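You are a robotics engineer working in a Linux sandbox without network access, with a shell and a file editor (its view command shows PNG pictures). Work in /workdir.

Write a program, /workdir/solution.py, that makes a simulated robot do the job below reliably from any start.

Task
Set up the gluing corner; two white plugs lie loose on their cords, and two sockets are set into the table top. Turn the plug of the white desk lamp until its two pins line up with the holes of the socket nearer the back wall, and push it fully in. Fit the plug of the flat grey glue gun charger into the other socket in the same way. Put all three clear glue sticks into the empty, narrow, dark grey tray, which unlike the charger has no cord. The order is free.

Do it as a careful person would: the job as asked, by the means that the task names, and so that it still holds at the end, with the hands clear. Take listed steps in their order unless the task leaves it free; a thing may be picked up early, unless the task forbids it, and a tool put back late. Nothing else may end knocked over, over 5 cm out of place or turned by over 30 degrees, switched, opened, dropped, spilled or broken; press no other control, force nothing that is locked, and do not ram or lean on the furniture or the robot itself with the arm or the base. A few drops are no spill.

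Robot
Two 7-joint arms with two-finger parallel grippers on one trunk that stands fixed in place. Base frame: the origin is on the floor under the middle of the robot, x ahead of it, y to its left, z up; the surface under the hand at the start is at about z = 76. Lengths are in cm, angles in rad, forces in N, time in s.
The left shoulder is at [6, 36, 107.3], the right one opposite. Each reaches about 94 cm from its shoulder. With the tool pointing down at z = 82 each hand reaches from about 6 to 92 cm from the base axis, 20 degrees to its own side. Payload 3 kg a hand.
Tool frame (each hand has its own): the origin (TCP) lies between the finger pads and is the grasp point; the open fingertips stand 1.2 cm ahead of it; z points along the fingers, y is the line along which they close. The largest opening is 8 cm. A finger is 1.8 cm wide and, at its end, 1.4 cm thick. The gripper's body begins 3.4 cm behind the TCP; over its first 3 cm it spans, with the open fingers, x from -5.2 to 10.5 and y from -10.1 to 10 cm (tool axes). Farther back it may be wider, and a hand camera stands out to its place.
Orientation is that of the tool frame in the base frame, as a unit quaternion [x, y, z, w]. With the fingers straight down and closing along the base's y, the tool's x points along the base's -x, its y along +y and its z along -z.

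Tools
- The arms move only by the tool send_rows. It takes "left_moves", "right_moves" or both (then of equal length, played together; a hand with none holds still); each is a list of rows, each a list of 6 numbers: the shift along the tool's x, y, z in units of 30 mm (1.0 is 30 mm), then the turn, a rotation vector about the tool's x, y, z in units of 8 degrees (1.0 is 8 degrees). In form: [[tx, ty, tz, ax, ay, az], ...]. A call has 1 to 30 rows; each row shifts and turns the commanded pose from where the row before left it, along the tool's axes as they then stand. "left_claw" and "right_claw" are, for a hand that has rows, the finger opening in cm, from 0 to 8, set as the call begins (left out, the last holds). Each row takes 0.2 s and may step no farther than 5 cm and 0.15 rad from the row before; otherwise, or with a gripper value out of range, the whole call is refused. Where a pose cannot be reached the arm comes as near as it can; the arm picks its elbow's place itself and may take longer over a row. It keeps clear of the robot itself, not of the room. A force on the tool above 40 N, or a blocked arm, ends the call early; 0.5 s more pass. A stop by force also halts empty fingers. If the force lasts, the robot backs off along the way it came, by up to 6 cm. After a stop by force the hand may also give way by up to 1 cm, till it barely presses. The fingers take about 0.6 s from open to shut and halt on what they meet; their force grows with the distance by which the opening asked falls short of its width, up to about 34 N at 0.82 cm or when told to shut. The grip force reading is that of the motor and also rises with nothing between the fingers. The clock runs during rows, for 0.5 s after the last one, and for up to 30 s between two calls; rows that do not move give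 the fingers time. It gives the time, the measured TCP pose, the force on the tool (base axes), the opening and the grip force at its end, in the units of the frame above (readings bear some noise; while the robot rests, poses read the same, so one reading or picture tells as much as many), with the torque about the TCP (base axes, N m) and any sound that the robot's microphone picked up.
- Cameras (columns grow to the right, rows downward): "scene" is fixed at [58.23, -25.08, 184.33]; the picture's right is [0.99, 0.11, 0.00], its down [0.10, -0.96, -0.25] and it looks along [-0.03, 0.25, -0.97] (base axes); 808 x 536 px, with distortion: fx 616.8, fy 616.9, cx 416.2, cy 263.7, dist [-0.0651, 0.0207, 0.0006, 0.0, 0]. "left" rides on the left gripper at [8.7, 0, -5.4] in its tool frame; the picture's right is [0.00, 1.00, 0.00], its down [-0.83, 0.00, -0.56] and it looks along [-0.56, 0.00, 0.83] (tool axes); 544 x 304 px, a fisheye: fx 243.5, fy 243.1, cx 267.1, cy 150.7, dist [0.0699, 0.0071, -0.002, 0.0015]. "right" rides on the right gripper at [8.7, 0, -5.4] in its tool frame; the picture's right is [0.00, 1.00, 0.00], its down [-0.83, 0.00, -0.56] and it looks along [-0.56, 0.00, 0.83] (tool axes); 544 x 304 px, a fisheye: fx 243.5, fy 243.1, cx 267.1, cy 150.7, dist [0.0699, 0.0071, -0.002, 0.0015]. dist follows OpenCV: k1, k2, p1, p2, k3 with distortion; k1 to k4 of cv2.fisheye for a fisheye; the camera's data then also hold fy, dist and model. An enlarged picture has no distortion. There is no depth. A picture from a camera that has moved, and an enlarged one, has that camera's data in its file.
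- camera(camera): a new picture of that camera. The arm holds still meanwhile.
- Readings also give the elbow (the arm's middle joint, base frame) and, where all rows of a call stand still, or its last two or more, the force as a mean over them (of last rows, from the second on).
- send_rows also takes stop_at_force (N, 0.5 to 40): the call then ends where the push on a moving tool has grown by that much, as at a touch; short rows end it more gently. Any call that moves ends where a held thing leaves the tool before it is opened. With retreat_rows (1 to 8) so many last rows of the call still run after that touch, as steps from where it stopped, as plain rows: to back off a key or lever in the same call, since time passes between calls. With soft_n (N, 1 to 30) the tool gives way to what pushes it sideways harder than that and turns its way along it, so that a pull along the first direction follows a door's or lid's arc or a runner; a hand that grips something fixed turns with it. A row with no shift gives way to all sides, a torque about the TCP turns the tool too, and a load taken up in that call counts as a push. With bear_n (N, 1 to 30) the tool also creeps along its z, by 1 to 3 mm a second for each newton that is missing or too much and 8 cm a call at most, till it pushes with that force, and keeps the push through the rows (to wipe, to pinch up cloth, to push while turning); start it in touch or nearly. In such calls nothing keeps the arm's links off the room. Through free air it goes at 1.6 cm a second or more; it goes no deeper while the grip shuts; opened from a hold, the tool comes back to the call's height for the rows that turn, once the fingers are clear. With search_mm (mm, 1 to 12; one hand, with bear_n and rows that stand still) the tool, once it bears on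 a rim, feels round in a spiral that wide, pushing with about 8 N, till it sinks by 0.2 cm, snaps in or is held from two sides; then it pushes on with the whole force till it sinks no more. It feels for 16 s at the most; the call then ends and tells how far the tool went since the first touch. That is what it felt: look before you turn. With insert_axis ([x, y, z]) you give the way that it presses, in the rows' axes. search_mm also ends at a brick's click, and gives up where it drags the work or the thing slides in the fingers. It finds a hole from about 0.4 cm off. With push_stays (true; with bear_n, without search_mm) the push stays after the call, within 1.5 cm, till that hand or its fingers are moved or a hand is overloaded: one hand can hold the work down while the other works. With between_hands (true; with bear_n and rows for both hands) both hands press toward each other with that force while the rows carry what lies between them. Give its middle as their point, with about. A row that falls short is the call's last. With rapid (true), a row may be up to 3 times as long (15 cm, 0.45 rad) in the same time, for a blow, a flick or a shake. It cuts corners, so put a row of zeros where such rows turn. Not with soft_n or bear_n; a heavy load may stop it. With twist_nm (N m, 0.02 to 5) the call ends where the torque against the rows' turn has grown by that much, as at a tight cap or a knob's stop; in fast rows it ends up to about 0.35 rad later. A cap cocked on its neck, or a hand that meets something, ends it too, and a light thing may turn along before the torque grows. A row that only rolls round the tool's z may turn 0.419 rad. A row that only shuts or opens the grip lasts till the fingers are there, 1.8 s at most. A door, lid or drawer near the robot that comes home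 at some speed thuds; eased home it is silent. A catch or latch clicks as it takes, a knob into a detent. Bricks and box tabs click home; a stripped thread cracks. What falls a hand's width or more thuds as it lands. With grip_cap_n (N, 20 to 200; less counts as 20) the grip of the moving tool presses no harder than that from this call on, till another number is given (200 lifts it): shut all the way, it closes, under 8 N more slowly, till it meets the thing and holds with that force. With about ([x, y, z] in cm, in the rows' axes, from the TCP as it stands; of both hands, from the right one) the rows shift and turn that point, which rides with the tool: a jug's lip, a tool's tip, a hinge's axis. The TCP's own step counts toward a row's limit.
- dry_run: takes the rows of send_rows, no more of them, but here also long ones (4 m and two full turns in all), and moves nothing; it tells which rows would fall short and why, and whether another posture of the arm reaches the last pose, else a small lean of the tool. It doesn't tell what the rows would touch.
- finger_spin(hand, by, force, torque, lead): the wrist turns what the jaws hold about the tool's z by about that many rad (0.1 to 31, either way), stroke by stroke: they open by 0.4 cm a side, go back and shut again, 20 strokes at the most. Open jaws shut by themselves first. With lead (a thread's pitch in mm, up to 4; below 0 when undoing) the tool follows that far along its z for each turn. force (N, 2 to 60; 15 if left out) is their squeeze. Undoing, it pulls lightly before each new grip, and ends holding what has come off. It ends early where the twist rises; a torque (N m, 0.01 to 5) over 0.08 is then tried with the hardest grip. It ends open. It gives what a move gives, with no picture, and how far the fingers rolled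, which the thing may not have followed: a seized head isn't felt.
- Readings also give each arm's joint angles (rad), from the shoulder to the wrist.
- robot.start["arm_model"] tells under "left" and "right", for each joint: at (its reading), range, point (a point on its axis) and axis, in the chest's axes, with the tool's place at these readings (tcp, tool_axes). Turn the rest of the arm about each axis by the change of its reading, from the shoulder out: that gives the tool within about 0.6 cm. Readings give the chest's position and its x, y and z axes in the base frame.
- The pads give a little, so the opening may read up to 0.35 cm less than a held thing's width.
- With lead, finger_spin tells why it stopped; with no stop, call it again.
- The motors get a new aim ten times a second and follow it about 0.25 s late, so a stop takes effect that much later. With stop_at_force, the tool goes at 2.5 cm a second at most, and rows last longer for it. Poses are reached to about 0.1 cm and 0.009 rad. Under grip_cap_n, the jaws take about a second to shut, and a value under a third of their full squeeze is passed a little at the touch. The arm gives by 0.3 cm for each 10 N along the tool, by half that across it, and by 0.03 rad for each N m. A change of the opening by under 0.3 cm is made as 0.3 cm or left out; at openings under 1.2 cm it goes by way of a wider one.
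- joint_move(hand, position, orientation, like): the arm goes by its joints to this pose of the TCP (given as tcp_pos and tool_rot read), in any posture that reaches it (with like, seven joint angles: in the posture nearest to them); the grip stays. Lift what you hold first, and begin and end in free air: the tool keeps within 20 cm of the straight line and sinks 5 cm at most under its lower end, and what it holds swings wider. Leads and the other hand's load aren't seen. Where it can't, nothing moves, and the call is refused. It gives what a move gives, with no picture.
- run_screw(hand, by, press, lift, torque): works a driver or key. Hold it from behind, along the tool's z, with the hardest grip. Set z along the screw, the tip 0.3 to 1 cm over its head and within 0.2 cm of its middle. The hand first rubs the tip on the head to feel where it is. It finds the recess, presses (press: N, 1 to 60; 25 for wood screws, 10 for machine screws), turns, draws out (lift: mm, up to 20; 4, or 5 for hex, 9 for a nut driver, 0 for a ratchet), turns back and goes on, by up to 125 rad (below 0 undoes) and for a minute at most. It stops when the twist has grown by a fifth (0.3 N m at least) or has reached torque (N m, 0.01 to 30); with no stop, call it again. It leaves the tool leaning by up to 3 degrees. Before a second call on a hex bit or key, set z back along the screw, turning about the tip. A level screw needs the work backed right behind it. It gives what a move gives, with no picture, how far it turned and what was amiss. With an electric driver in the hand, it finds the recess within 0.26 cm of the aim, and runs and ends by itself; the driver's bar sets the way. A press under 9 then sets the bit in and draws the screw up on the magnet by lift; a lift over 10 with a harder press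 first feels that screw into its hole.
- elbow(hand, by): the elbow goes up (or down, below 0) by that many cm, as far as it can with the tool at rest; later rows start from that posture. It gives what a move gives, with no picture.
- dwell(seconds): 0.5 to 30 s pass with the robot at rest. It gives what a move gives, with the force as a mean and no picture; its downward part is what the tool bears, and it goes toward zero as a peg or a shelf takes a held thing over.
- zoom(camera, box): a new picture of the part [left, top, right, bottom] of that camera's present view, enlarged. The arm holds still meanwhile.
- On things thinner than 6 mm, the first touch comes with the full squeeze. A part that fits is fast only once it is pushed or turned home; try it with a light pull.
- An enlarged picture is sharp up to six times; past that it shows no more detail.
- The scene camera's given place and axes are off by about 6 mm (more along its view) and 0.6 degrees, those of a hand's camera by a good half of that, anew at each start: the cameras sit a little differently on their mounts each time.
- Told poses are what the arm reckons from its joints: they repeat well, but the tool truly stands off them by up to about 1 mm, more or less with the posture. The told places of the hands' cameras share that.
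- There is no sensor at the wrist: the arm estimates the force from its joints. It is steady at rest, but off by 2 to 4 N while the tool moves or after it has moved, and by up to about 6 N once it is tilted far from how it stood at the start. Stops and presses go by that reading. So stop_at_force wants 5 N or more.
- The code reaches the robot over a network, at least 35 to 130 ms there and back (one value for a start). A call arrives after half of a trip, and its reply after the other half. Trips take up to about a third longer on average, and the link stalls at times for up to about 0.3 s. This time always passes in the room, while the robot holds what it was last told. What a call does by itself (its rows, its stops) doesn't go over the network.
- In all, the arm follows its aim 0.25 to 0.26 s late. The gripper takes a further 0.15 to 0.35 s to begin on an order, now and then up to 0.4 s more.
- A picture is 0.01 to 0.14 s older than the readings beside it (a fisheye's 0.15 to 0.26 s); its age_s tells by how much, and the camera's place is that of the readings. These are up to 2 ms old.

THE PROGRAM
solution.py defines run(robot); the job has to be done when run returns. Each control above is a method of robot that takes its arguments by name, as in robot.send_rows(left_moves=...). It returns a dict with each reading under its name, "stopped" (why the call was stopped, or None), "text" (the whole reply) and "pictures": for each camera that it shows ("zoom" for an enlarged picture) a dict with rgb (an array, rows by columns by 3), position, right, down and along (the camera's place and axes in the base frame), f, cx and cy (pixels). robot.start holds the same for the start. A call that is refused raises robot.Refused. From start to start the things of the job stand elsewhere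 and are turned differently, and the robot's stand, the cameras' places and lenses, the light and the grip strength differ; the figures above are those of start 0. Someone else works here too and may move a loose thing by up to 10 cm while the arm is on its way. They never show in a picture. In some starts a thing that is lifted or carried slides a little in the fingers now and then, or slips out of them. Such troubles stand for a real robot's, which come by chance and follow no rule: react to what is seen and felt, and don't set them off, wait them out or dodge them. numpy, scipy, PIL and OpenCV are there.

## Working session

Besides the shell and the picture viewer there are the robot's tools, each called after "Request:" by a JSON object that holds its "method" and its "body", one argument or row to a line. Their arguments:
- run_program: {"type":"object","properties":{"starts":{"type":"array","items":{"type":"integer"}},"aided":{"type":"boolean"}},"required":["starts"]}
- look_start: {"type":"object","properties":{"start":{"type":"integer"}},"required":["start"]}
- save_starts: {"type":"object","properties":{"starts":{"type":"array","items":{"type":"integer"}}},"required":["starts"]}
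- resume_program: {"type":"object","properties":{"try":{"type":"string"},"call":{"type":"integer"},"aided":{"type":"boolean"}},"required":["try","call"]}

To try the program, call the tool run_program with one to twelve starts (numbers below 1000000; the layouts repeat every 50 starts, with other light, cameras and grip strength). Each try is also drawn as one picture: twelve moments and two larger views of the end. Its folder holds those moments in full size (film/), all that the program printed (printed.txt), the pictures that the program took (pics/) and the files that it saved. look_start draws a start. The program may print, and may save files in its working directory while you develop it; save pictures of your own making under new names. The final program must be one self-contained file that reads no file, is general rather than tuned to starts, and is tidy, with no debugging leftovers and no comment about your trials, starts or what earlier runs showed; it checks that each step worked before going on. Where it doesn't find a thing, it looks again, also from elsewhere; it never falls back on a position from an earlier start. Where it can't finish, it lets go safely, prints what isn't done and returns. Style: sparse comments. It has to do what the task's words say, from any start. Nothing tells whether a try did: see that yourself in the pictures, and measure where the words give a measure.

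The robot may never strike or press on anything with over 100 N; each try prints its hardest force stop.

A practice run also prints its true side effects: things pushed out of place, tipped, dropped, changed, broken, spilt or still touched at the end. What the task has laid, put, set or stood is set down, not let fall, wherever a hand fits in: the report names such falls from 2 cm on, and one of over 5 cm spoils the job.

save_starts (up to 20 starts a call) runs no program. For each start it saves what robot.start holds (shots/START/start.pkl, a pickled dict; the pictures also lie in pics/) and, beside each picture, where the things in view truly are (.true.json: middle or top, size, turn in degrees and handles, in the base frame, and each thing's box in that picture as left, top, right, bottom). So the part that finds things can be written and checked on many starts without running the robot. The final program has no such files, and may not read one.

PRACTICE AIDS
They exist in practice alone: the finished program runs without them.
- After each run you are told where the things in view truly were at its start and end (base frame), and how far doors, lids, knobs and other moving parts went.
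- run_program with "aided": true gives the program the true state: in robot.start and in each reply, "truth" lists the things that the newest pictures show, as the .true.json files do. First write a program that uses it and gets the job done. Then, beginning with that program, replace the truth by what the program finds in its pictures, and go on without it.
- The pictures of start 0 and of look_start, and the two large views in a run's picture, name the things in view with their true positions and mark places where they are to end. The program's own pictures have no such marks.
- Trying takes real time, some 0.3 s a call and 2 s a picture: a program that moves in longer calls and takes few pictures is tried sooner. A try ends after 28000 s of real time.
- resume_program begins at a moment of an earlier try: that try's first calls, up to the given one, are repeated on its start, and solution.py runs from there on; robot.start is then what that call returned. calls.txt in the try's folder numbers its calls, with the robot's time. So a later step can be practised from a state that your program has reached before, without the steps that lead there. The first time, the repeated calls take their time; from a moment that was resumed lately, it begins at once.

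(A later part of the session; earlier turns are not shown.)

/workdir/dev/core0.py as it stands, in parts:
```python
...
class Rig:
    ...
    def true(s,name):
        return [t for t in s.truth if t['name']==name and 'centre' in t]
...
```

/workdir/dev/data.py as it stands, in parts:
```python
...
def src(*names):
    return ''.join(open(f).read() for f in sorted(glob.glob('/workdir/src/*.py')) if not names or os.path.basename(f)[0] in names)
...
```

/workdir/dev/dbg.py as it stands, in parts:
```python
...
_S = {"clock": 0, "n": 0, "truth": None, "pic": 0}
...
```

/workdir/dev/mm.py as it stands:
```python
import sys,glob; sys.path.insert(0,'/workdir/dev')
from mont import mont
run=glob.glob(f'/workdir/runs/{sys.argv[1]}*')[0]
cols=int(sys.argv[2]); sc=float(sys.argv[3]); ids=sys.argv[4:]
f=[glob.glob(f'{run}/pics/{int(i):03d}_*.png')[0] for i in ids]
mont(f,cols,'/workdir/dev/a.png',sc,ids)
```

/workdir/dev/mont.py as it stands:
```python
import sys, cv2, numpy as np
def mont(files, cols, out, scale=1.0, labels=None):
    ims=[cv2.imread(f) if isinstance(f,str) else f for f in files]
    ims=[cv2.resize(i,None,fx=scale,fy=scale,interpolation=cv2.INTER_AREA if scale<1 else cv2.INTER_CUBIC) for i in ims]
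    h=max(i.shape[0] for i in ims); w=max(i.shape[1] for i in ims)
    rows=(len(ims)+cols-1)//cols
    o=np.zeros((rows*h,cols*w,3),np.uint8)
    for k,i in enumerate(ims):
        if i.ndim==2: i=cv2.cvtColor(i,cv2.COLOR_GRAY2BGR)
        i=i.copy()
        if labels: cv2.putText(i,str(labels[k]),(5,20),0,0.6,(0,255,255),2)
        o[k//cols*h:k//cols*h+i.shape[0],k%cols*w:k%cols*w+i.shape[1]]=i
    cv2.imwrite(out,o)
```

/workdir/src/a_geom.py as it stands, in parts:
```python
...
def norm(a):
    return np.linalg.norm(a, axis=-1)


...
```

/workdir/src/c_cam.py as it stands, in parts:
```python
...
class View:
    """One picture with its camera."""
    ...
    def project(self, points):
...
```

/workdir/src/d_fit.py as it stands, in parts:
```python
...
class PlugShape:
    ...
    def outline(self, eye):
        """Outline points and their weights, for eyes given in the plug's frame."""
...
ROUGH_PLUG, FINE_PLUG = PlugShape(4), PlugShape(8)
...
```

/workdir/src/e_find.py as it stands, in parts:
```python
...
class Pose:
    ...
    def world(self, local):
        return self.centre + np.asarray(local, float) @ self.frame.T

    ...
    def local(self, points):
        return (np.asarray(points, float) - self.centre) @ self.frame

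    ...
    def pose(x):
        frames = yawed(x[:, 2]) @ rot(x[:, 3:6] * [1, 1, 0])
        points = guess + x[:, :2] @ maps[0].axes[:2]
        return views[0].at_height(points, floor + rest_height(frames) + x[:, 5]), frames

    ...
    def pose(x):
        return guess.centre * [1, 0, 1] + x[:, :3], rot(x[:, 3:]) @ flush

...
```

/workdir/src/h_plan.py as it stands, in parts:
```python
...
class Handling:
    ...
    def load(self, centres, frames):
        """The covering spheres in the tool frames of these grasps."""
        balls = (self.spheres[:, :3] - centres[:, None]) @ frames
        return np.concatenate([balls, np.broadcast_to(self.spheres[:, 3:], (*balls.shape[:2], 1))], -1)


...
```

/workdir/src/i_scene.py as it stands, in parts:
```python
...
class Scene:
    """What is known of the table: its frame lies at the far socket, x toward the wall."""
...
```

View /workdir/dev/a.png

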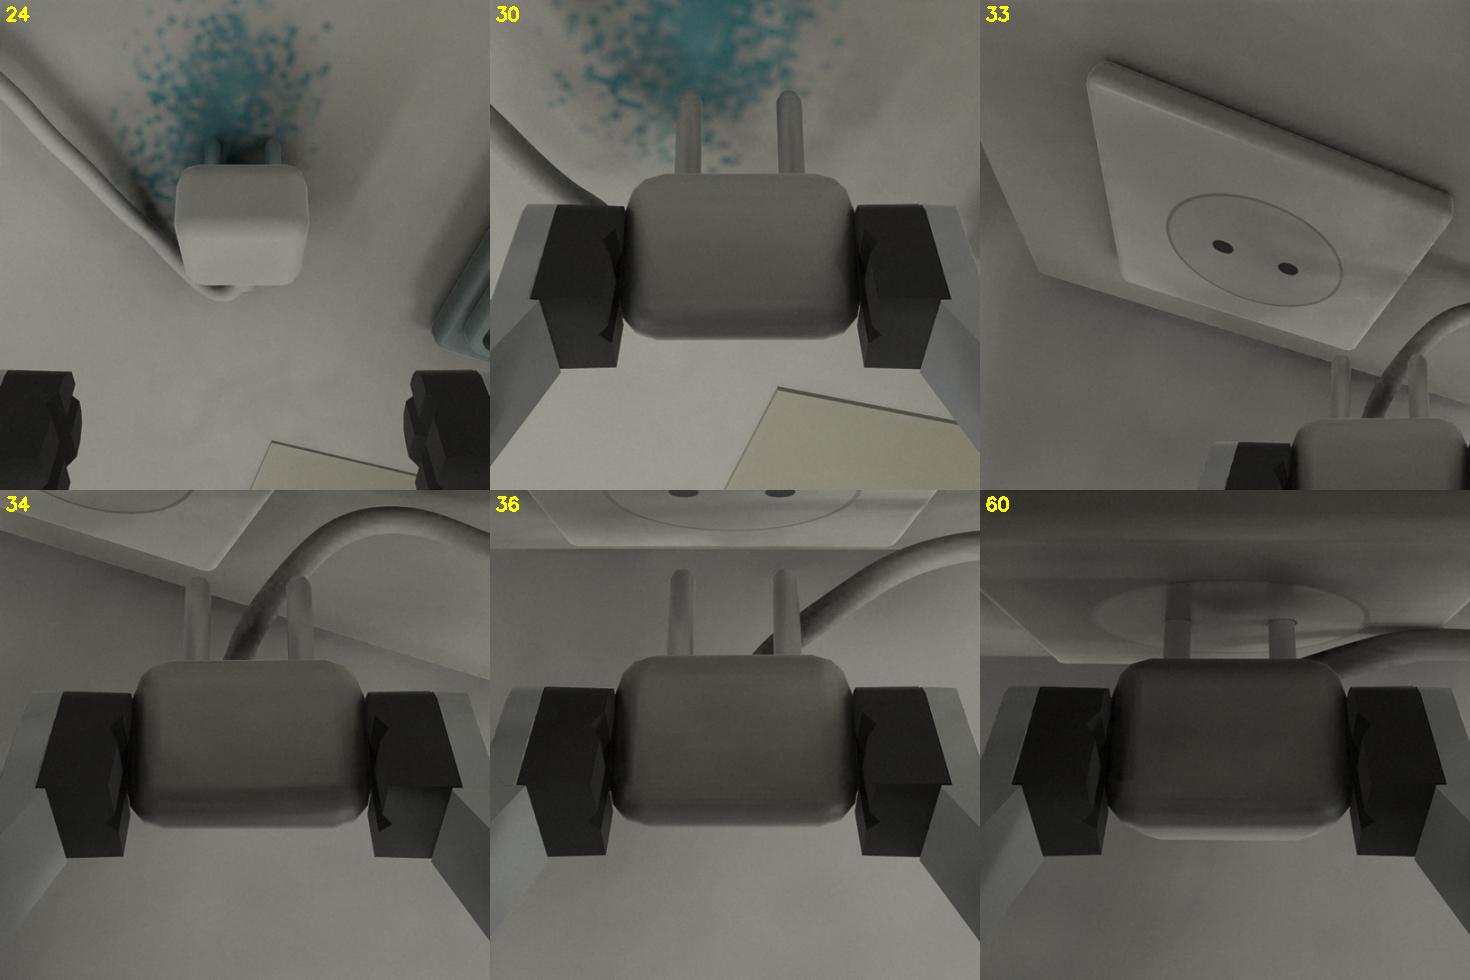

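```bash
cd /workdir && cut -c1-200 runs/014_start13/log.txt | grep -v "^\[.*\] push" | sed -n 6,200p
```

```text
[6 5s]       TRUTH socket err [-0.03 -0.04 1.10] z 75.80
[6 5s] park right 0 [0.27 0.36 0.23 0.50 0.22 0.64] [0.00 0.00 0.10 0.00 0.00 0.02]
[7 9s] park left 0 [0.26 0.37 0.19 0.45 0.26 0.58] [0.00 0.00 0.00 0.00 0.00 0.00]
[16 13s] boxes ((0.79 0.67) (0.73 0.25) (0.43 0.66) (0.41 0.65)) (0.42) (1.74)
[17 13s] plugs (((-44.00 1.00) 1.08 -22.50 0.30 21.50 18.50) ((-15.00 14.00) 0.96 -5.50 -22.50 19.00 13.00))
[17 13s] windings {'lamp': -16, 'charger': 90}
[17 13s]       TRUTH craft lamp plug err [0.02 0.03 0.03] z 78.10 yaw err 0.26 tilt 2.90 true 0
[17 13s]       TRUTH glue gun charger plug err [0.04 -0.01 0.16] z 78.10 yaw err 0.25 tilt 5.18 true 6
[17 13s] plan right 2.07 grasp [0.00 0.00 0.80] -30.00 skew 0.00 goal [0.00 0.00 1.22] turn -29.58
[17 13s] travel right [79.06 -14.62 86.85] 0.38
[19 27s] plug seen [0.16 0.12 -0.01] 0.52 1.11
[19 27s]       TRUTH craft lamp plug err [0.14 0.13 0.02] z 78.10 yaw err 0.98 tilt 1.11 true 0
[19 27s] plan right 1.68 grasp [0.00 0.00 0.80] -30.00 skew 0.00 goal [0.00 0.00 1.22] turn -30.29
[24 33s] held [0.43 -0.01 0.47] was [0.33 0.02 0.63] [-0.45 0.92 0.07] 0.66
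[24 33s]       TRUTH craft lamp plug err [0.07 -0.01 0.01] z 80.70 yaw err 1.13 tilt 1.84 true 0
[24 33s] carry cost 1.04 0.21 turn -30.34
[24 33s] winding 103.26 seat drag 0.26
[25 37s]    text: right hand out of reach, approached as far as the arm can: row 12 (row 12: the arm is stretched; short by 1.6 cm and 0.035 rad)
[26 37s] socket seen [-0.11 -0.09 0.00] 0.19 0.66
[26 37s]       TRUTH socket err [-0.11 -0.14 1.10] z 75.80
[27 37s] held [0.38 0.00 0.45] was [0.43 -0.01 0.47] [-0.14 0.14 -0.27] 0.60
[27 37s]       TRUTH craft lamp plug err [0.03 0.03 0.02] z 81.80 yaw err 0.95 tilt 1.16 true 1
[29 39s] held [0.41 -0.04 0.45] was [0.38 0.00 0.45] [0.53 -0.01 0.51] 0.66
[29 39s]       TRUTH craft lamp plug err [0.00 -0.01 0.01] z 80.50 yaw err 0.11 tilt 0.70 true 3
[33 44s] touch 0.50 [0.98 -0.50 3.50]
[40 54s]    text: heard: snap
[44 58s] held [0.46 -0.02 0.46] was [0.41 -0.04 0.45] [0.31 0.06 -0.50] 0.65
[44 58s]       TRUTH craft lamp plug err [0.05 -0.07 0.05] z 77.20 yaw err -0.23 tilt 0.15 true 1
[44 58s] end 1.80 [1.69 1.01 4.14] True
[46 62s] park right 0 [0.46 0.55 0.46 0.61 0.39 0.84] [0.00 0.00 0.10 0.00 0.00 0.02]
[47 67s] park left 0 [0.00 0.09 0.07 0.14 0.11 0.40] [0.00 0.00 0.00 0.00 0.00 0.00]
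[55 67s] boxes ((0.79 0.70) (0.71 0.26) (0.43 0.66) (0.41 0.70)) (0.43) (1.71)
[56 67s] plugs (((-44.00 1.00) 1.07 -22.50 0.30 21.50 18.00) ((-0.00 -0.00) 0.98 -0.80 -22.50 21.00 19.50) ((4.00 -6.00) 0.67 -29.60 -29.60 21.50 19.00))
[56 67s] windings {'lamp': 93, 'charger': 87}
[56 67s]       TRUTH craft lamp plug err [-0.07 -0.10 0.85] z 77.20 yaw err 0.17 tilt 8.81 true 1
[56 67s]       TRUTH glue gun charger plug err [0.04 -0.00 0.14] z 78.10 yaw err 0.44 tilt 5.11 true 6
[56 67s] plan right 2.32 grasp [0.00 0.00 0.80] 10.00 skew 0.00 goal [-19.50 0.00 1.22] turn 225.25
[56 67s] travel right [48.92 -25.53 86.96] 0.24
[58 81s] plug seen [0.04 -0.08 -0.21] 0.60 11.37
[58 81s]       TRUTH glue gun charger plug err [0.02 -0.01 -0.05] z 78.10 yaw err 0.64 tilt 11.37 true 6
[58 81s] plan right 2.08 grasp [0.00 0.00 0.80] 10.00 skew 0.00 goal [-19.50 0.00 1.22] turn 225.05
[63 88s] held [-0.19 -0.00 0.84] was [-0.08 0.06 0.79] [0.04 -2.10 0.05] 0.52
[63 88s]       TRUTH glue gun charger plug err [0.01 -0.10 -0.22] z 80.70 yaw err -0.38 tilt 9.31 true 6
[63 88s] carry cost 1.54 0.40 turn 225.08
[63 88s] winding -42.79 seat drag 0
[66 100s] socket seen [-0.09 0.12 0.00] -0.12 0.74
[66 100s]       TRUTH socket err [-0.10 0.08 1.10] z 75.80
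[67 100s] held [-0.31 -0.06 0.94] was [-0.19 -0.00 0.84] [-1.19 -6.91 -1.01] 0.49
[67 100s]       TRUTH glue gun charger plug err [-0.39 0.12 -0.34] z 82.40 yaw err 1.48 tilt 7.10 true 3
[69 102s] held [-0.25 0.01 0.86] was [-0.31 -0.06 0.94] [0.43 6.30 1.06] 0.42
[69 102s]       TRUTH glue gun charger plug err [-0.26 0.02 -0.27] z 81.00 yaw err 0.93 tilt 6.26 true 4
[72 107s]    stopped: stopped in row 4 (right hand): the force on the tool changed by as much as was asked; the commanded pose now l
[72 107s] touch 0.35 [-0.15 -2.16 -0.37]
[79 117s]    text: heard: snap
[82 120s] held [-0.20 -0.04 0.78] was [-0.25 0.01 0.86] [0.90 0.25 -0.04] 0.48
[82 120s]       TRUTH glue gun charger plug err [-0.19 0.14 -0.17] z 77.20 yaw err -0.27 tilt 1.23 true 1
[82 120s] end 2.02 [1.95 2.31 3.10] True
[84 123s] park right 1 [0.44 0.50 0.45 0.64 0.37 0.76] [0.00 0.00 0.10 0.00 0.00 0.02]
[85 129s] park left 0 [0.00 0.09 0.07 0.14 0.11 0.40] [0.00 0.00 0.00 0.00 0.00 0.00]
[94 129s] boxes ((0.79 0.69) (0.73 0.30) (0.43 0.66) (0.41 0.71)) (0.42) (1.71)
[94 129s] plugs (((-20.00 -0.00) 0.99 -22.50 -0.60 14.50 18.00) ((-0.00 -0.00) 0.98 -0.70 -22.50 21.00 19.50) ((4.00 -6.00) 0.67 -29.50 -29.50 21.50 18.50) ((3.00 27.00) 0.60 -31.20 -31.20 20.00 6.50)
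[94 129s] windings {'lamp': 93, 'charger': -36}
[94 129s]       TRUTH craft lamp plug err [-0.06 -0.10 0.81] z 77.20 yaw err 0.27 tilt 8.61 true 1
[94 129s]       TRUTH glue gun charger plug err [-0.03 0.08 0.99] z 77.20 yaw err -0.92 tilt 4.79 true 1
[97 129s] sticks (((-18.60 4.50) -0.38) ((-32.10 18.70) 0.60) ((-18.70 -4.60) 0.09) ((-68.00 33.70) 1.00) ((-15.10 0.60) -0.40) ((-51.40 7.80) 1.00) ((-45.40 20.20) 0.60) ((-30.40 6.20) 0.68))
[97 129s] plan left 1.57 grasp [0.00 0.00 1.27] 30.00 skew 0.00 goal [-48.28 23.16 -0.20] turn -35.91
[97 129s] travel left [28.10 9.67 84.62] 0.41
[99 150s] calibrate left [0.23 0.07 -0.02] [-0.10 -0.01 -0.16] 0.71
[100 150s] sticks (((-67.70 33.30) 1.00) ((-72.30 38.40) 0.18) ((-71.10 28.00) 0.09))
[100 150s]       TRUTH hot glue stick err [0.23 -0.30 0.05] z 76.30 yaw err -0.15 tilt 0.00 true 0
[100 150s] plan left 1.17 grasp [0.00 0.00 1.27] 30.00 skew 0.00 goal [-48.28 23.16 -0.20] turn -36.12
[103 156s] stick gap 0.55
[103 156s] carry cost 0.04 0.26 turn -36.12
[105 158s] tray [0.02 -0.11 0.00] 0.30 0.55
[105 158s]       TRUTH glue stick tray err [-0.06 -0.05 0.10] z 76.90 yaw err 0.11 tilt 0.00 true 0
[113 165s] plan left 1.73 grasp [0.00 0.00 1.17] -15.00 skew 0.00 goal [-48.63 23.76 0.55] turn 88.11
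[113 165s] travel left [42.22 -17.63 84.52] 0.25
[115 170s] sticks (((-51.20 7.60) 1.00) ((-48.50 19.10) 0.47) ((-46.50 -0.60) -0.49))
[115 170s]       TRUTH hot glue stick err [0.24 -0.28 0.05] z 76.30 yaw err 0.00 tilt 0.00 true 0
[115 170s] plan left 1.50 grasp [0.00 0.00 1.17] -15.00 skew 0.00 goal [-48.63 23.76 0.55] turn 88.11
[118 175s] stick gap 0.55
[118 175s] carry cost 0.24 0.30 turn 88.11
[120 180s] tray [-0.02 0.03 0.00] 0.36 0.55
[120 180s]       TRUTH glue stick tray err [-0.07 -0.02 0.10] z 76.90 yaw err 0.27 tilt 0.00 true 0
[128 187s] plan right 1.85 grasp [0.00 0.00 1.17] 15.00 skew 0.00 goal [-48.46 23.44 0.55] turn -79.02
[128 187s] park left 0 [0.42 0.54 0.33 92.43 0.43 0.46] [0.00 0.00 0.00 0.00 0.00 0.00]
[129 191s] travel right [63.00 -21.17 84.52] 0.47
[131 196s] sticks (((-30.50 7.00) 0.89) ((-38.00 13.40) 0.28) ((-26.70 -3.10) 0.14))
[131 196s]       TRUTH hot glue stick err [15.98 -17.55 -0.25] z 76.60 yaw err 74.99 tilt 0.00 true 28
[131 196s] plan right 1.37 grasp [0.00 0.00 1.17] 15.00 skew 0.00 goal [-48.46 23.44 0.55] turn -74.72
[134 201s] stick gap 0.49
[134 201s] carry cost 0.17 0.22 turn -74.72
[135 204s]    stopped: stopped in row 7 (right hand): the force on the tool passed its limit at 56 N (the readings are from after the
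[136 204s] tray [0.23 -0.16 0.00] 0.28 0.49
[136 204s]       TRUTH glue stick tray err [0.15 -0.18 0.10] z 76.90 yaw err -0.25 tilt 0.00 true 0
[137 206s]    stopped: stopped in row 3 (right hand): the force on the tool passed its limit at 49 N (the readings are from after the
[138 208s]    stopped: stopped in row 3 (right hand): the force on the tool passed its limit at 60 N (the readings are from after the
[139 209s]    stopped: stopped in row 3 (right hand): the force on the tool passed its limit at 57 N (the readings are from after the
[141 210s]    stopped: stopped in row 2 (right hand): the force on the tool changed by as much as was asked; the commanded pose now l
[144 214s] park right 0 [0.32 0.40 0.30 0.58 0.27 0.68] [0.00 0.00 0.10 0.00 0.00 0.02]
[145 217s] park left 0 [0.00 0.10 0.08 0.15 0.12 0.19] [0.00 0.00 0.00 0.00 0.00 0.00]
[153 217s] boxes ((0.79 0.70) (0.71 0.26) (0.42 0.65) (0.42 0.70)) (0.42) (1.71)
[153 217s] plugs (((-0.00 -0.00) 0.98 -0.70 -22.50 21.00 19.50) ((-20.00 -0.00) 0.97 -22.50 0.90 20.00 18.50) ((4.00 -6.00) 0.66 -29.80 -29.80 21.50 19.50) ((3.00 27.00) 0.61 -31.00 -31.00 19.50 6.50)
[153 217s] windings {'lamp': 93, 'charger': -39}
[153 217s]       TRUTH craft lamp plug err [-0.07 -0.10 0.89] z 77.20 yaw err 0.19 tilt 9.02 true 1
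[153 217s]       TRUTH glue gun charger plug err [-0.05 -0.06 0.95] z 77.20 yaw err -1.23 tilt 2.11 true 1
```

```bash
cd /workdir && cut -c1-200 runs/014_start8/log.txt | sed -n 6,70p
```

```text
[6 4s]       TRUTH socket err [0.14 0.17 1.10] z 75.80
[6 4s] park right 0 [0.24 0.33 0.22 0.46 0.20 0.61] [0.00 0.00 0.00 0.00 0.00 0.00]
[7 8s] park left 0 [0.24 0.35 0.18 0.43 0.25 0.57] [0.00 0.00 0.00 0.00 0.00 0.00]
[14 12s] boxes ((0.81 0.69) (0.59 0.41) (0.46 0.61) (0.37 0.61) (0.31 0.43)) (0.44) (1.26 0.71)
[15 12s] plugs (((3.00 8.00) 0.98 0.60 -6.50 20.00 15.50) ((-19.00 -6.00) 0.97 -22.50 -1.50 25.00 19.00) ((-18.00 3.00) 0.71 -18.70 -15.50 21.50 18.00) ((-22.00 3.00) 0.70 -28.80 -13.50 24.50 18.50))
[15 12s] windings {'lamp': -48, 'charger': -24}
[15 12s]       TRUTH craft lamp plug err [0.13 0.14 -0.12] z 78.10 yaw err -1.27 tilt 9.43 true 0
[15 12s]       TRUTH glue gun charger plug err [0.45 -0.14 -0.23] z 78.10 yaw err 2.35 tilt 13.57 true 3
[15 12s] plan right 11.19 grasp [-0.00 -1.20 0.80] 51.00 skew 22.00 goal [0.00 0.00 1.22] turn 7.69
[15 12s] travel right [94.84 -39.42 86.85] 0.94
[18 29s] plug seen [-0.42 0.11 0.49] 0.50 11.94
[18 29s]       TRUTH craft lamp plug err [-0.32 0.27 0.38] z 78.10 yaw err 0.05 tilt 11.94 true 0
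[18 29s] plan right 9.41 grasp [-0.00 -1.80 0.80] 51.00 skew 11.00 goal [0.00 0.00 1.22] turn 6.36
[23 35s] held [0.27 0.01 2.50] was [0.56 -0.03 1.90] [0.16 17.43 2.30] 0.45
[23 35s]       TRUTH craft lamp plug err [-0.09 0.28 -0.30] z 80.60 yaw err -1.48 tilt 6.73 true 7
[23 35s] carry cost 0.00 0.10 turn -2.44
[23 35s] winding -79.46 seat drag 0
[24 38s]    stopped: stopped in row 5 (right hand): the held thing left the tool; the commanded pose is now the measured one
[24 38s] SETBACK the cord holds the plug back
[25 39s] park right 2 [0.99 1.52 0.65 1.90 70.12 0.99] [0.00 0.00 0.00 0.00 0.00 0.00]
[26 44s] park left 0 [0.00 0.09 0.07 0.14 0.10 0.40] [0.00 0.00 0.00 0.00 0.00 0.00]
[32 44s] boxes ((0.81 0.68) (0.59 0.43) (0.45 0.61) (0.37 0.62)) (0.44) (1.14)
[32 44s] plugs (((-19.00 -6.00) 0.98 -22.50 -1.30 25.00 18.50) ((1.00 2.00) 0.84 -20.50 -12.70 25.00 18.00) ((-22.00 3.00) 0.72 -28.30 -13.10 25.00 19.00) ((-18.00 3.00) 0.71 -18.10 -15.40 21.50 18.00
[32 44s] windings {'lamp': 53, 'charger': -23}
[32 44s]       TRUTH craft lamp plug err [-14.36 12.33 -0.68] z 79.00 yaw err -150.56 tilt 29.62 true 7
[32 44s]       TRUTH glue gun charger plug err [0.45 -0.18 -0.29] z 78.10 yaw err 2.21 tilt 13.27 true 3
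[32 44s] plan right 1.07 grasp [0.00 0.00 0.80] -30.00 skew 0.00 goal [0.00 0.00 1.22] turn 3.98
[32 44s] travel right [76.74 -30.37 86.85] 0.39
[34 57s] plug seen [-0.92 -0.42 -0.49] 0.38 32.70
[34 57s]       TRUTH glue gun charger plug err [5.40 6.56 -0.25] z 78.10 yaw err -82.79 tilt 32.70 true 3
[34 57s] plan right 0.72 grasp [0.00 0.00 0.80] -30.00 skew 0.00 goal [0.00 0.00 1.22] turn 0.20
[38 64s] SETBACK the plug is not squarely in the fingers
[39 65s] park right 0 [0.42 0.51 0.39 0.57 0.34 0.73] [0.00 0.00 0.00 0.00 0.00 0.00]
[40 68s] park left 0 [0.00 0.09 0.07 0.14 0.10 0.40] [0.00 0.00 0.00 0.00 0.00 0.00]
[46 68s] boxes ((0.81 0.69) (0.60 0.41) (0.45 0.61) (0.37 0.62)) (0.44) (1.17)
[46 68s] plugs (((-19.00 -7.00) 0.98 -22.50 -1.60 25.00 19.00) ((1.00 2.00) 0.83 -21.50 -13.30 25.00 18.00) ((-19.00 4.00) 0.72 -16.90 -16.00 21.00 18.00) ((-23.00 3.00) 0.68 -29.20 -15.50 25.00 18.50
[46 68s] windings {'lamp': 43, 'charger': -21}
[46 68s]       TRUTH craft lamp plug err [-13.95 12.70 -0.43] z 79.00 yaw err -148.60 tilt 7.96 true 7
[46 68s]       TRUTH glue gun charger plug err [0.49 -0.25 -0.38] z 78.10 yaw err 1.76 tilt 9.37 true 0
[46 68s] plan right 1.06 grasp [0.00 0.00 0.80] -30.00 skew 0.00 goal [0.00 0.00 1.22] turn 2.02
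[46 68s] travel right [76.61 -29.70 87.28] 0.35
[48 82s] plug seen [1.51 -2.86 0.14] 0.42 3.09
[48 82s]       TRUTH glue gun charger plug err [8.85 4.24 0.60] z 78.10 yaw err -86.61 tilt 3.09 true 0
[48 82s] plan right 0.75 grasp [0.00 0.00 0.80] -30.00 skew 0.00 goal [0.00 0.00 1.22] turn 5.03
[48 82s] travel right [78.08 -32.52 87.42] 0.03
[50 84s] plug seen [0.34 -0.41 0.15] 0.34 11.85
[50 84s]       TRUTH glue gun charger plug err [9.39 3.77 0.76] z 78.10 yaw err -80.18 tilt 11.85 true 0
[50 84s] plan right 0.95 grasp [0.00 0.00 0.80] -30.00 skew 0.00 goal [0.00 0.00 1.22] turn -1.40
[54 91s] SETBACK the plug is not squarely in the fingers
[55 92s] park right 0 [0.41 0.55 0.39 0.62 0.38 0.63] [0.00 0.00 0.00 0.00 0.00 0.00]
[56 95s] park left 0 [0.00 0.09 0.07 0.14 0.10 0.40] [0.00 0.00 0.00 0.00 0.00 0.00]
[62 95s] boxes ((0.81 0.69) (0.60 0.41) (0.45 0.61) (0.37 0.62)) (0.44) (1.14)
[62 95s] plugs (((-19.00 -7.00) 0.98 -22.50 -2.40 25.00 19.00) ((1.00 2.00) 0.82 -21.10 -13.20 25.00 18.00) ((-19.00 4.00) 0.72 -16.70 -16.10 21.50 18.00) ((-23.00 3.00) 0.66 -29.70 -14.80 25.00 18.00
[62 95s] windings {'lamp': 43, 'charger': -21}
[62 95s]       TRUTH craft lamp plug err [-13.96 12.70 -0.44] z 79.00 yaw err -148.64 tilt 8.17 true 7
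[62 95s]       TRUTH glue gun charger plug err [0.48 -0.27 -0.42] z 78.10 yaw err 1.61 tilt 8.94 true 0
[62 95s] plan right 1.15 grasp [0.00 0.00 0.80] -30.00 skew 0.00 goal [0.00 0.00 1.22] turn 2.06
[62 95s] travel right [76.62 -29.72 87.27] 0.43
[64 109s] plug seen [-2.05 -0.01 -0.73] 0.36 15.43
[64 109s]       TRUTH glue gun charger plug err [5.13 7.28 -0.25] z 78.10 yaw err -81.96 tilt 15.43 true 0
[64 109s] plan right 0.76 grasp [0.00 0.00 0.80] -30.00 skew 0.00 goal [0.00 0.00 1.22] turn 0.38
[68 115s] SETBACK the plug is not squarely in the fingers
[69 116s] park right 0 [0.39 0.49 0.36 0.55 0.32 0.66] [0.00 0.00 0.00 0.00 0.00 0.00]
[70 120s] park left 0 [0.00 0.09 0.07 0.14 0.10 0.40] [0.00 0.00 0.00 0.00 0.00 0.00]
[76 120s] boxes ((0.81 0.69) (0.59 0.41) (0.45 0.61) (0.37 0.63)) (0.43) (1.16)
```

```bash
cd /workdir; ls runs/014_start13/ runs/014_start13/pics | grep -v "json" | tr '\n' ' '; ls runs/014_start13/pics | grep true | head -3; cat runs/014_start13/pics/024_zoom.json; head -30 runs/014_start13/calls.txt; cat dev/lib.py dev/data.py dev/sets.py
```

```text
runs/014_start13/: calls.txt film film.png log.txt pics printed.txt solution.py  runs/014_start13/pics: 000_left.png 000_right.png 000_scene.png 001_scene.png 002_zoom.png 004_zoom.png 005_zoom.png 007_zoom.png 011_scene.png 012_zoom.png 013_zoom.png 014_zoom.png 015_zoom.png 016_zoom.png 017_zoom.png 018_zoom.png 019_zoom.png 022_zoom.png 028_zoom.png 030_zoom.png 031_zoom.png 034_zoom.png 052_zoom.png 058_scene.png 059_zoom.png 060_zoom.png 061_zoom.png 062_zoom.png 063_zoom.png 064_zoom.png 065_zoom.png 066_zoom.png 070_zoom.png 076_zoom.png 081_zoom.png 082_zoom.png 084_zoom.png 099_zoom.png 105_scene.png 106_zoom.png 107_zoom.png 108_zoom.png 109_zoom.png 110_zoom.png 111_zoom.png 112_zoom.png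 113_zoom.png 114_zoom.png 116_zoom.png 117_zoom.png 119_zoom.png 120_zoom.png 126_zoom.png 131_zoom.png 135_zoom.png 138_zoom.png 144_zoom.png 148_zoom.png 152_zoom.png 156_zoom.png 162_zoom.png 166_zoom.png 170_zoom.png 173_scene.png 174_zoom.png 175_zoom.png 176_zoom.png 177_zoom.png 178_zoom.png 179_zoom.png 180_zoom.png 181_zoom.png 1 0.1 s camera
2 1.5 s zoom
3 4.7 s send_rows
4 4.8 s zoom
5 5.1 s zoom
6 5.5 s zoom
7 8.8 s send_rows
8 12.6 s send_rows
9 12.7 s camera
10 12.8 s zoom
11 12.9 s zoom
12 13.0 s zoom
13 13.1 s zoom
14 13.2 s zoom
15 13.3 s zoom
16 15.1 s zoom
17 17.2 s zoom
18 26.8 s send_rows
19 26.9 s zoom
20 29.2 s send_rows
21 31.1 s send_rows
22 32.3 s send_rows
23 33.2 s send_rows
24 33.3 s zoom
25 36.9 s send_rows
26 37.0 s zoom
27 37.3 s zoom
28 38.9 s send_rows
29 39.0 s zoom
30 40.3 s send_rows
import json, pickle, numpy as np, cv2
def load(i):
    d=pickle.load(open(f'/workdir/shots/{i}/start.pkl','rb'))
    T={}
    for c in ['scene','left','right']:
        for t in json.load(open(f'/workdir/shots/{i}/pics/000_{c}.true.json'))['things']:
            key=(t['name'],tuple(t.get('centre',t.get('top'))))
            T[key]=t
    return d,list(T.values())
def project(p,P):
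    P=np.asarray(P,float)
    d=P-np.asarray(p['position'])
    x=d@np.asarray(p['right']); y=d@np.asarray(p['down']); z=d@np.asarray(p['along'])
    m=p.get('model')
    k=p.get('dist')
    if m=='fisheye':
        r=np.hypot(x,y); th=np.arctan2(r,z)
        td=th*(1+k[0]*th**2+k[1]*th**4+k[2]*th**6+k[3]*th**8)
        s=td/np.maximum(r,1e-9); a=x*s; b=y*s
    else:
        a=x/z; b=y/z
        if m=='radial':
            r2=a*a+b*b; g=1+k[0]*r2+k[1]*r2**2+k[4]*r2**3
            a,b=a*g+2*k[2]*a*b+k[3]*(r2+2*a*a), b*g+k[2]*(r2+2*b*b)+2*k[3]*a*b
    return np.stack([p['f']*a+p['cx'],p.get('fy',p['f'])*b+p['cy']],-1)
def frame(T):
    s=sorted([t for t in T if t['name']=='socket'],key=lambda t:t['centre'][0])
    a=np.array(s[0]['centre'][:2]); b=np.array(s[1]['centre'][:2])
    u=(b-a)/np.linalg.norm(b-a); v=np.array([-u[1],u[0]])
    return b,u,v
def topview(p,o,u,v,ur,vr,res,z=76):
    U,V=np.meshgrid(np.arange(ur[1],ur[0],-res),np.arange(vr[1],vr[0],-res),indexing='ij')
    P=np.dstack([o[0]+U*u[0]+V*v[0],o[1]+U*u[1]+V*v[1],np.full_like(U,z)])
    q=project(p,P).astype(np.float32)
    return cv2.remap(p['rgb'][...,::-1],q[...,0],q[...,1],cv2.INTER_CUBIC)
import sys,glob,json,os; sys.path.insert(0,'/workdir/dev')
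from lib import load,frame
from mont import mont
def src(*names):
    return ''.join(open(f).read() for f in sorted(glob.glob('/workdir/src/*.py')) if not names or os.path.basename(f)[0] in names)
import cv2, numpy as np
def pic(f):
    d=json.load(open(f[:-4]+'.json')); d['rgb']=cv2.imread(f)[...,::-1].copy(); return d
def runpics(run):
    return [(os.path.basename(f)[:-4],pic(f)) for f in sorted(glob.glob(run+'/pics/*.png'))]
def truth(layout):
    d,T=load(layout%50); o,u,v=frame(T)
    g=lambda n:[t for t in T if t['name']==n and 'centre' in t]
    return dict(o=np.r_[o,76],ang=np.arctan2(u[1],u[0]),lamp=g('craft lamp plug')[0],chg=g('glue gun charger plug')[0],charger=(g('glue gun charger') or [None])[0],tray=(g('glue stick tray') or [None])[0],sticks=g('hot glue stick'),start=d)
def u8(x,lo,hi): return np.clip((x-lo)/(hi-lo)*255,0,255).astype(np.uint8)
import sys,time; sys.path.insert(0,'/workdir/dev')
from data import *
exec(src('a','c','d','e'))
def best_view(V,c): return max(V,key=lambda v:min(8,np.minimum(v.project(c),v.size-v.project(c)).min()*v.pixel(c))-20*v.pixel(c))
def dataset(only=None):
  for r in sorted(glob.glob('/workdir/runs/009_*')):
    st=int(r[-3:])
    if only and st not in only: continue
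    P=runpics(r); T=truth(st)
    V=[View(p) for n,p in P[3:-1]]
    g=Pose(T['o']+[0,0,.9],yawed(T['ang'])); s=fit_socket(best_view(V,g.centre),g,2.4)
    off=g.centre-s.centre
    for v in V: v.position=v.position+off
    yield st,T,V,Pose(g.centre,s.frame),Pcat: runs/014_start13/pics/024_zoom.json: No such file or directory
```

```bash
cd /workdir && python3 dev/mm.py 014_start13 3 0.62 105 152 156 166 173 181; cat runs/014_start13/pics/028_zoom.json
```

```text
{"position": [70.02, -18.8, 82.69], "right": [-0.4214, 0.9069, -0.0024], "down": [0.4044, 0.1904, 0.8946], "along": [0.8117, 0.376, -0.4469], "f": 592.1, "cx": 280.0, "cy": 102.2, "age_s": 0.226}
```

View /workdir/dev/a.png

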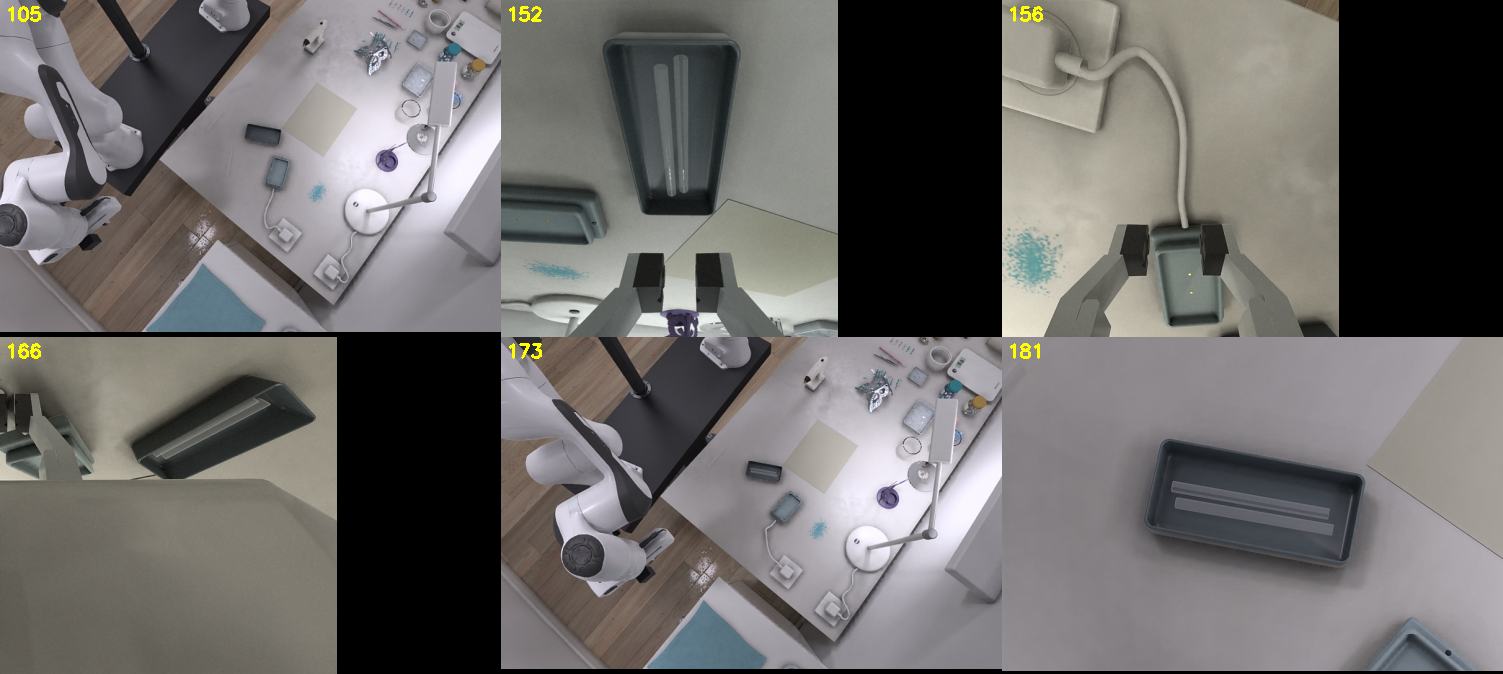

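```bash
cd /workdir && python3 dev/mm.py 014_start13 3 0.66 120 138 126 107 108 109; cat dev/t_stick.py
```

```text
import sys; sys.path.insert(0,'/workdir/dev')
from sets import *
A=[];B=[]
for st,T,V,table,P in dataset():
    tray=max(box_candidates(table_view(V,table,77.0,0.2)),key=lambda b:b.score+b.dark*.3)
    top=table_view(V,table,76.3,0.1,(-76,-25),(-12,64))
    G=top.grid(); L=table.local(G); free=(L[...,0]>-73)&(L[...,1]>-9)&(box_distance(tray.local(G)[...,:2],TRAY_HALF[:2])>0.8)
    S=stick_candidates(top,free,np.radians(np.arange(0,180,2.5)),6)
    for c in S:
        f=fit_stick(best_view(V,c.centre),c)
        e,t=min([(norm(c.centre-t['centre']),t) for t in T['sticks']],key=lambda a:a[0])
        (A if e<3 else B).append([st,c.score,f.score,*(f.local(t['centre'])[:2] if e<3 else table.local(c.centre)[:2])])
np.set_printoptions(precision=2,suppress=True,linewidth=150)
A=np.array(A);B=np.array(B)
print(len(A),'\n',A.min(0),'\n',A.max(0)); print(A[np.argsort(A[:,2])[:3]]); print(B[(B[:,2]>.3)])
print('hand')
for st,T,V,table,P in dataset():
    v=View(P[-1][1]); t=min(T['sticks'],key=lambda t:norm(v.project(t['centre'])-272))
    top=TopView([v],t['centre'],0,(-12,12),(-12,12),.1)
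    S=stick_candidates(top,top.seen,np.radians(np.arange(0,180,2.5)),3)
    c=min(S,key=lambda c:norm(c.centre-t['centre'])); f=fit_stick(v,c)
    print(st,S.index(c),np.array([c.score,f.score]),c.local(t['centre'])[:2],f.local(t['centre'])[:2],round(wrap(np.degrees(bearing(f.frame[:,0]))-t['yaw'],180)))
```

View /workdir/dev/a.png

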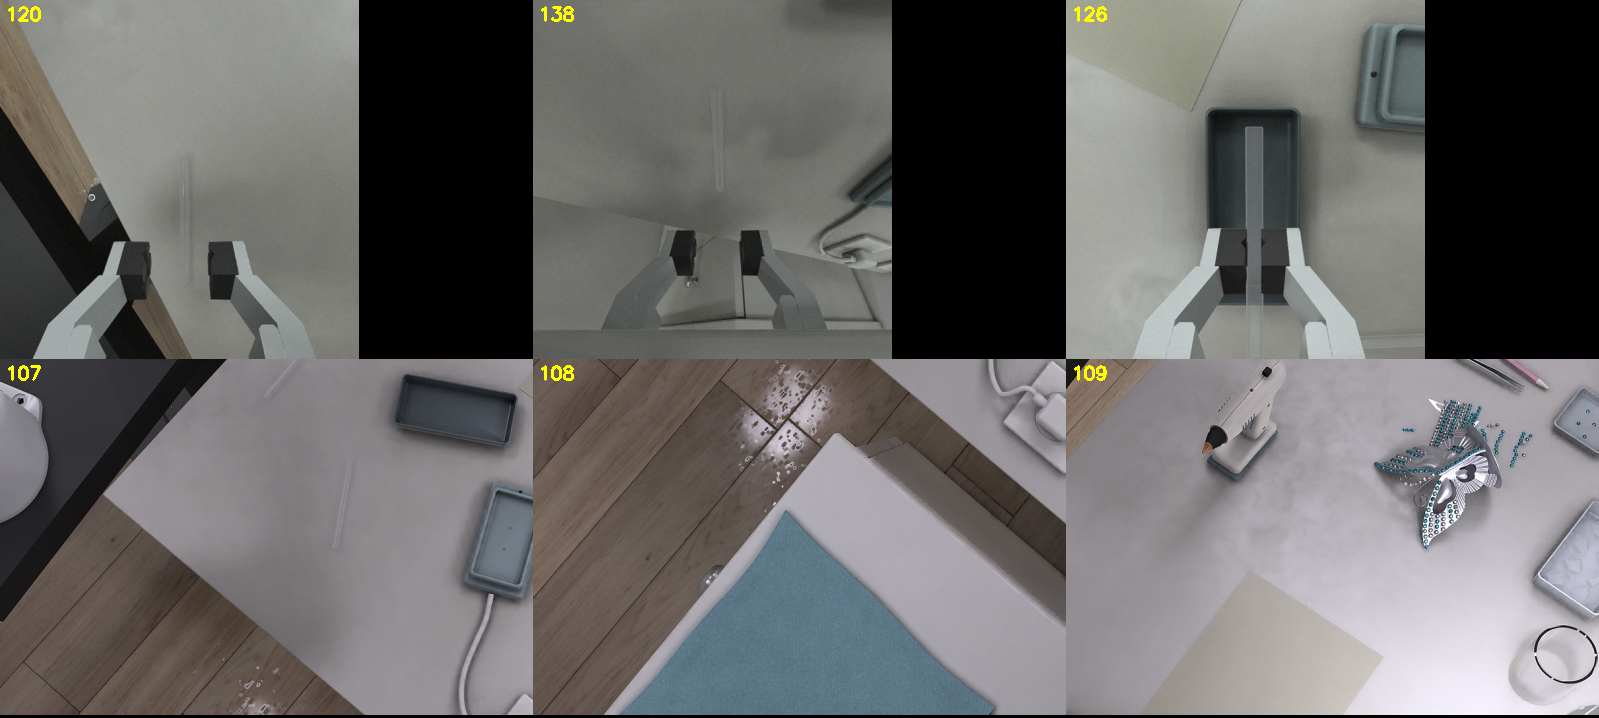

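```bash
cd /workdir && df -h . | tail -1 && du -sh runs && cat >> dev/dbg.py <<'EOF'


def _plain(x):
    if isinstance(x, View):
        return ("view", {**{k: v for k, v in vars(x).items() if k not in ("rgb", "cache")}, "key": int(x.rgb[::7, ::11].astype(int).sum())})
    if isinstance(x, Pose): return ("pose", (x.centre, x.frame, x.score))
    if isinstance(x, Scene): return ("scene", {k: _plain(v) for k, v in vars(x).items()})
    if isinstance(x, dict): return ("dict", {k: _plain(v) for k, v in x.items()})
    if isinstance(x, (list, tuple)): return ("list", [_plain(v) for v in x])
    return ("raw", x)


def dump(kind, **things):
    import pickle
    with open("dump.pkl", "ab") as f:
        pickle.dump((kind, _S["n"], _S["truth"], _plain(things)), f)
EOF
cat > dev/replay.py <<'EOF'
import sys,time,pickle,types; sys.path.insert(0,'/workdir/dev')
from data import *
exec(src())
def note(*a): pass
check=dump=note_call=note
np.set_printoptions(precision=2,suppress=True,linewidth=170)
def records(pattern,kinds):
    for run in sorted(glob.glob(f'/workdir/runs/{pattern}')):
        if not os.path.exists(run+'/dump.pkl'): continue
        if not os.path.exists(run+'/keys.json'):
            json.dump({int(cv2.imread(f)[::7,::11].astype(int).sum()):f for f in glob.glob(run+'/pics/*.png')},open(run+'/keys.json','w'))
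        keys=json.load(open(run+'/keys.json'))
        def make(x):
            t,v=x
            if t=='view':
                o=View.__new__(View); vars(o).update(v); o.cache={}; o.file=keys[str(v['key'])]; o.rgb=cv2.imread(o.file)[...,::-1].copy(); return o
            if t=='pose': return Pose(*v)
            if t=='scene':
                o=Scene(make(v['table'])); vars(o).update({k:make(w) for k,w in v.items()}); return o
            if t=='dict': return {k:make(w) for k,w in v.items()}
            if t=='list': return [make(w) for w in v]
            return v
        with open(run+'/dump.pkl','rb') as f:
            while True:
                try: kind,n,tr,things=pickle.load(f)
                except EOFError: break
                if kind in kinds:
                    r=types.SimpleNamespace(**make(things)); r.kind,r.n,r.truth,r.run=kind,n,tr or [],os.path.basename(run); r.start=int(run.split('start')[-1]); yield r
def nearest(r,name,p):
    T=[t for t in r.truth if t['name'].endswith(name) and 'centre' in t and t.get('size')]
    return min(T,key=lambda t:norm(np.array(t['centre'])-p)) if T else None
def draw_plug(view,pose,img=None,colour=(0,0,255)):
    img=view.rgb[...,::-1].copy() if img is None else img
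    pts,w=FINE_PLUG.outline(pose.local(view.position)[None])[:2]
    for p in view.project(pose.world(pts[0][w[0]>0])): cv2.circle(img,(int(round(p[0])),int(round(p[1]))),1,colour,-1)
    return img
def sheet(imgs,cols,size=(400,400),out='/workdir/dev/a.png'):
    imgs=[cv2.resize(i,size,interpolation=cv2.INTER_AREA) for i in imgs]; imgs+=[imgs[0]*0]*(-len(imgs)%cols)
    cv2.imwrite(out,np.vstack([np.hstack(imgs[i:i+cols]) for i in range(0,len(imgs),cols)]))
def label(img,text,s=0.8): cv2.putText(img,str(text),(5,int(28*s)),0,s,(0,255,255),2); return img
EOF
grep -n "tilt\|yaw\|axes\|quat" shots/0/pics/000_scene.true.json | head -8; python3 - <<'EOF'
import json
T=json.load(open('/workdir/shots/0/pics/000_scene.true.json'))
print([t for t in T['things'] if 'lamp plug' in t['name']])
EOF
```

```text
/dev/vda        252G  2.0G   80G   3% /
423M	runs
1:{"time_s": 0.0, "things": [{"name": "glue gun charger plug", "centre": [63.4, -22.7, 78.1], "size": [3.6, 4.0, 4.3], "yaw": 162.0, "tilt": 1, "foot_top_z": [76.0, 80.3], "box": [434, 387, 463, 422]}, {"name": "socket", "centre": [74.4, -19.5, 75.8], "size": [8.4, 8.4, 2.2], "yaw": -92.0, "tilt": 0, "foot_top_z": [74.7, 76.9], "box": [486, 367, 540, 424]}, {"name": "craft lamp plug", "centre": [73.6, 0.9, 77.8], "size": [3.6, 4.0, 4.3], "yaw": -162.0, "tilt": 36, "foot_top_z": [74.9, 80.7], "box": [506, 258, 531, 288]}, {"name": "socket", "centre": [93.9, -20.0, 75.8], "size": [8.4, 8.4, 2.2], "yaw": -92.0, "tilt": 0, "foot_top_z": [74.7, 76.9], "box": [601, 383, 654, 439]}, {"name": "hot glue stick", "centre": [43.5, 25.6, 76.3], "size": [10.0, 0.7, 0.7], "yaw": -43.0, "tilt": 0, "foot_top_z": [76.0, 76.7], "box": [349, 116, 385, 156]}, {"name": "glue stick tray", "top": [37.3, -0.1, 76.2], "size": [11.6, 4.6], "yaw": -163.0},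 {"name": "hot glue stick", "centre": [50.6, 6.0, 76.3], "size": [10.0, 0.7, 0.7], "yaw": 138.0, "tilt": 0, "foot_top_z": [76.0, 76.7], "box": [373, 217, 412, 259]}, {"name": "hot glue stick", "centre": [32.9, 17.2, 76.3], "size": [10.0, 0.7, 0.7], "yaw": 34.0, "tilt": 0, "foot_top_z": [76.0, 76.7], "box": [281, 158, 330, 185]}, {"name": "silicone glue mat", "centre": [59.2, 23.5, 76.1], "size": [24.0, 19.0, 0.1], "yaw": -89.0, "tilt": 0, "foot_top_z": [76.0, 76.1], "box": [392, 95, 503, 220]}, {"name": "glue gun charger cord", "centre": [65.2, -13.7, 77.2], "corners": [[64.7, -19.4, 79.7], [61.7, -7.3, 76.6], [61.7, -7.3, 76.6], [64.3, -19.9, 79.3]], "top_z": 79.9, "box": [445, 317, 479, 390]}, {"name": "glue gun charger", "centre": [61.9, -1.2, 77.0], "size": [11.8, 6.6, 2.1], "yaw": -92.0, "tilt": 0, "foot_top_z": [76.0, 78.1], "box": [428, 249, 473, 318]}, {"name": "glue gun trigger", "centre": [39.1, 47.1, 83.6], "handles": [[39.1, 46.6, 82.8]], "moves": "slides", "axis": [0.03, 1.0, 0.0], "now": -0.0, "shut_open": [0.0, 0.8]}, {"name": "cordless glue gun", "centre": [39.1, 45.2, 82.4], "size": [15.2, 4.6, 12.8], "yaw": -92.0, "tilt": 0, "foot_top_z": [76.0, 88.8]}, {"name": "glue stick tray", "centre": [37.3, -0.1, 76.9], "size": [13.0, 6.0, 1.8], "yaw": -163.0, "tilt": 0, "foot_top_z": [76.0, 77.8], "box": [276, 240, 352, 283]}, {"name": "lamp arm", "centre": [86.4, 26.9, 117.2], "handles": [[85.5, 30.8, 117.9]], "moves": "turns", "axis": [0.0, 0.0, 1.0], "pivot": [91.5, 5.1, 117.2], "now": -60.0, "shut_open": [-60.0, 60.0], "box": [650, -19, 742, 196]}, {"name": "plain butterfly candle holder", "centre": [88.6, 25.1, 81.4], "size": [12.8, 8.5, 10.7], "yaw": -100.0, "tilt": 0, "foot_top_z": [76.0, 86.7], "box": [582, 105, 629, 184]}]}
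[{'name': 'craft lamp plug', 'centre': [73.6, 0.9, 77.8], 'size': [3.6, 4.0, 4.3], 'yaw': -162.0, 'tilt': 36, 'foot_top_z': [74.9, 80.7], 'box': [506, 258, 531, 288]}]
```

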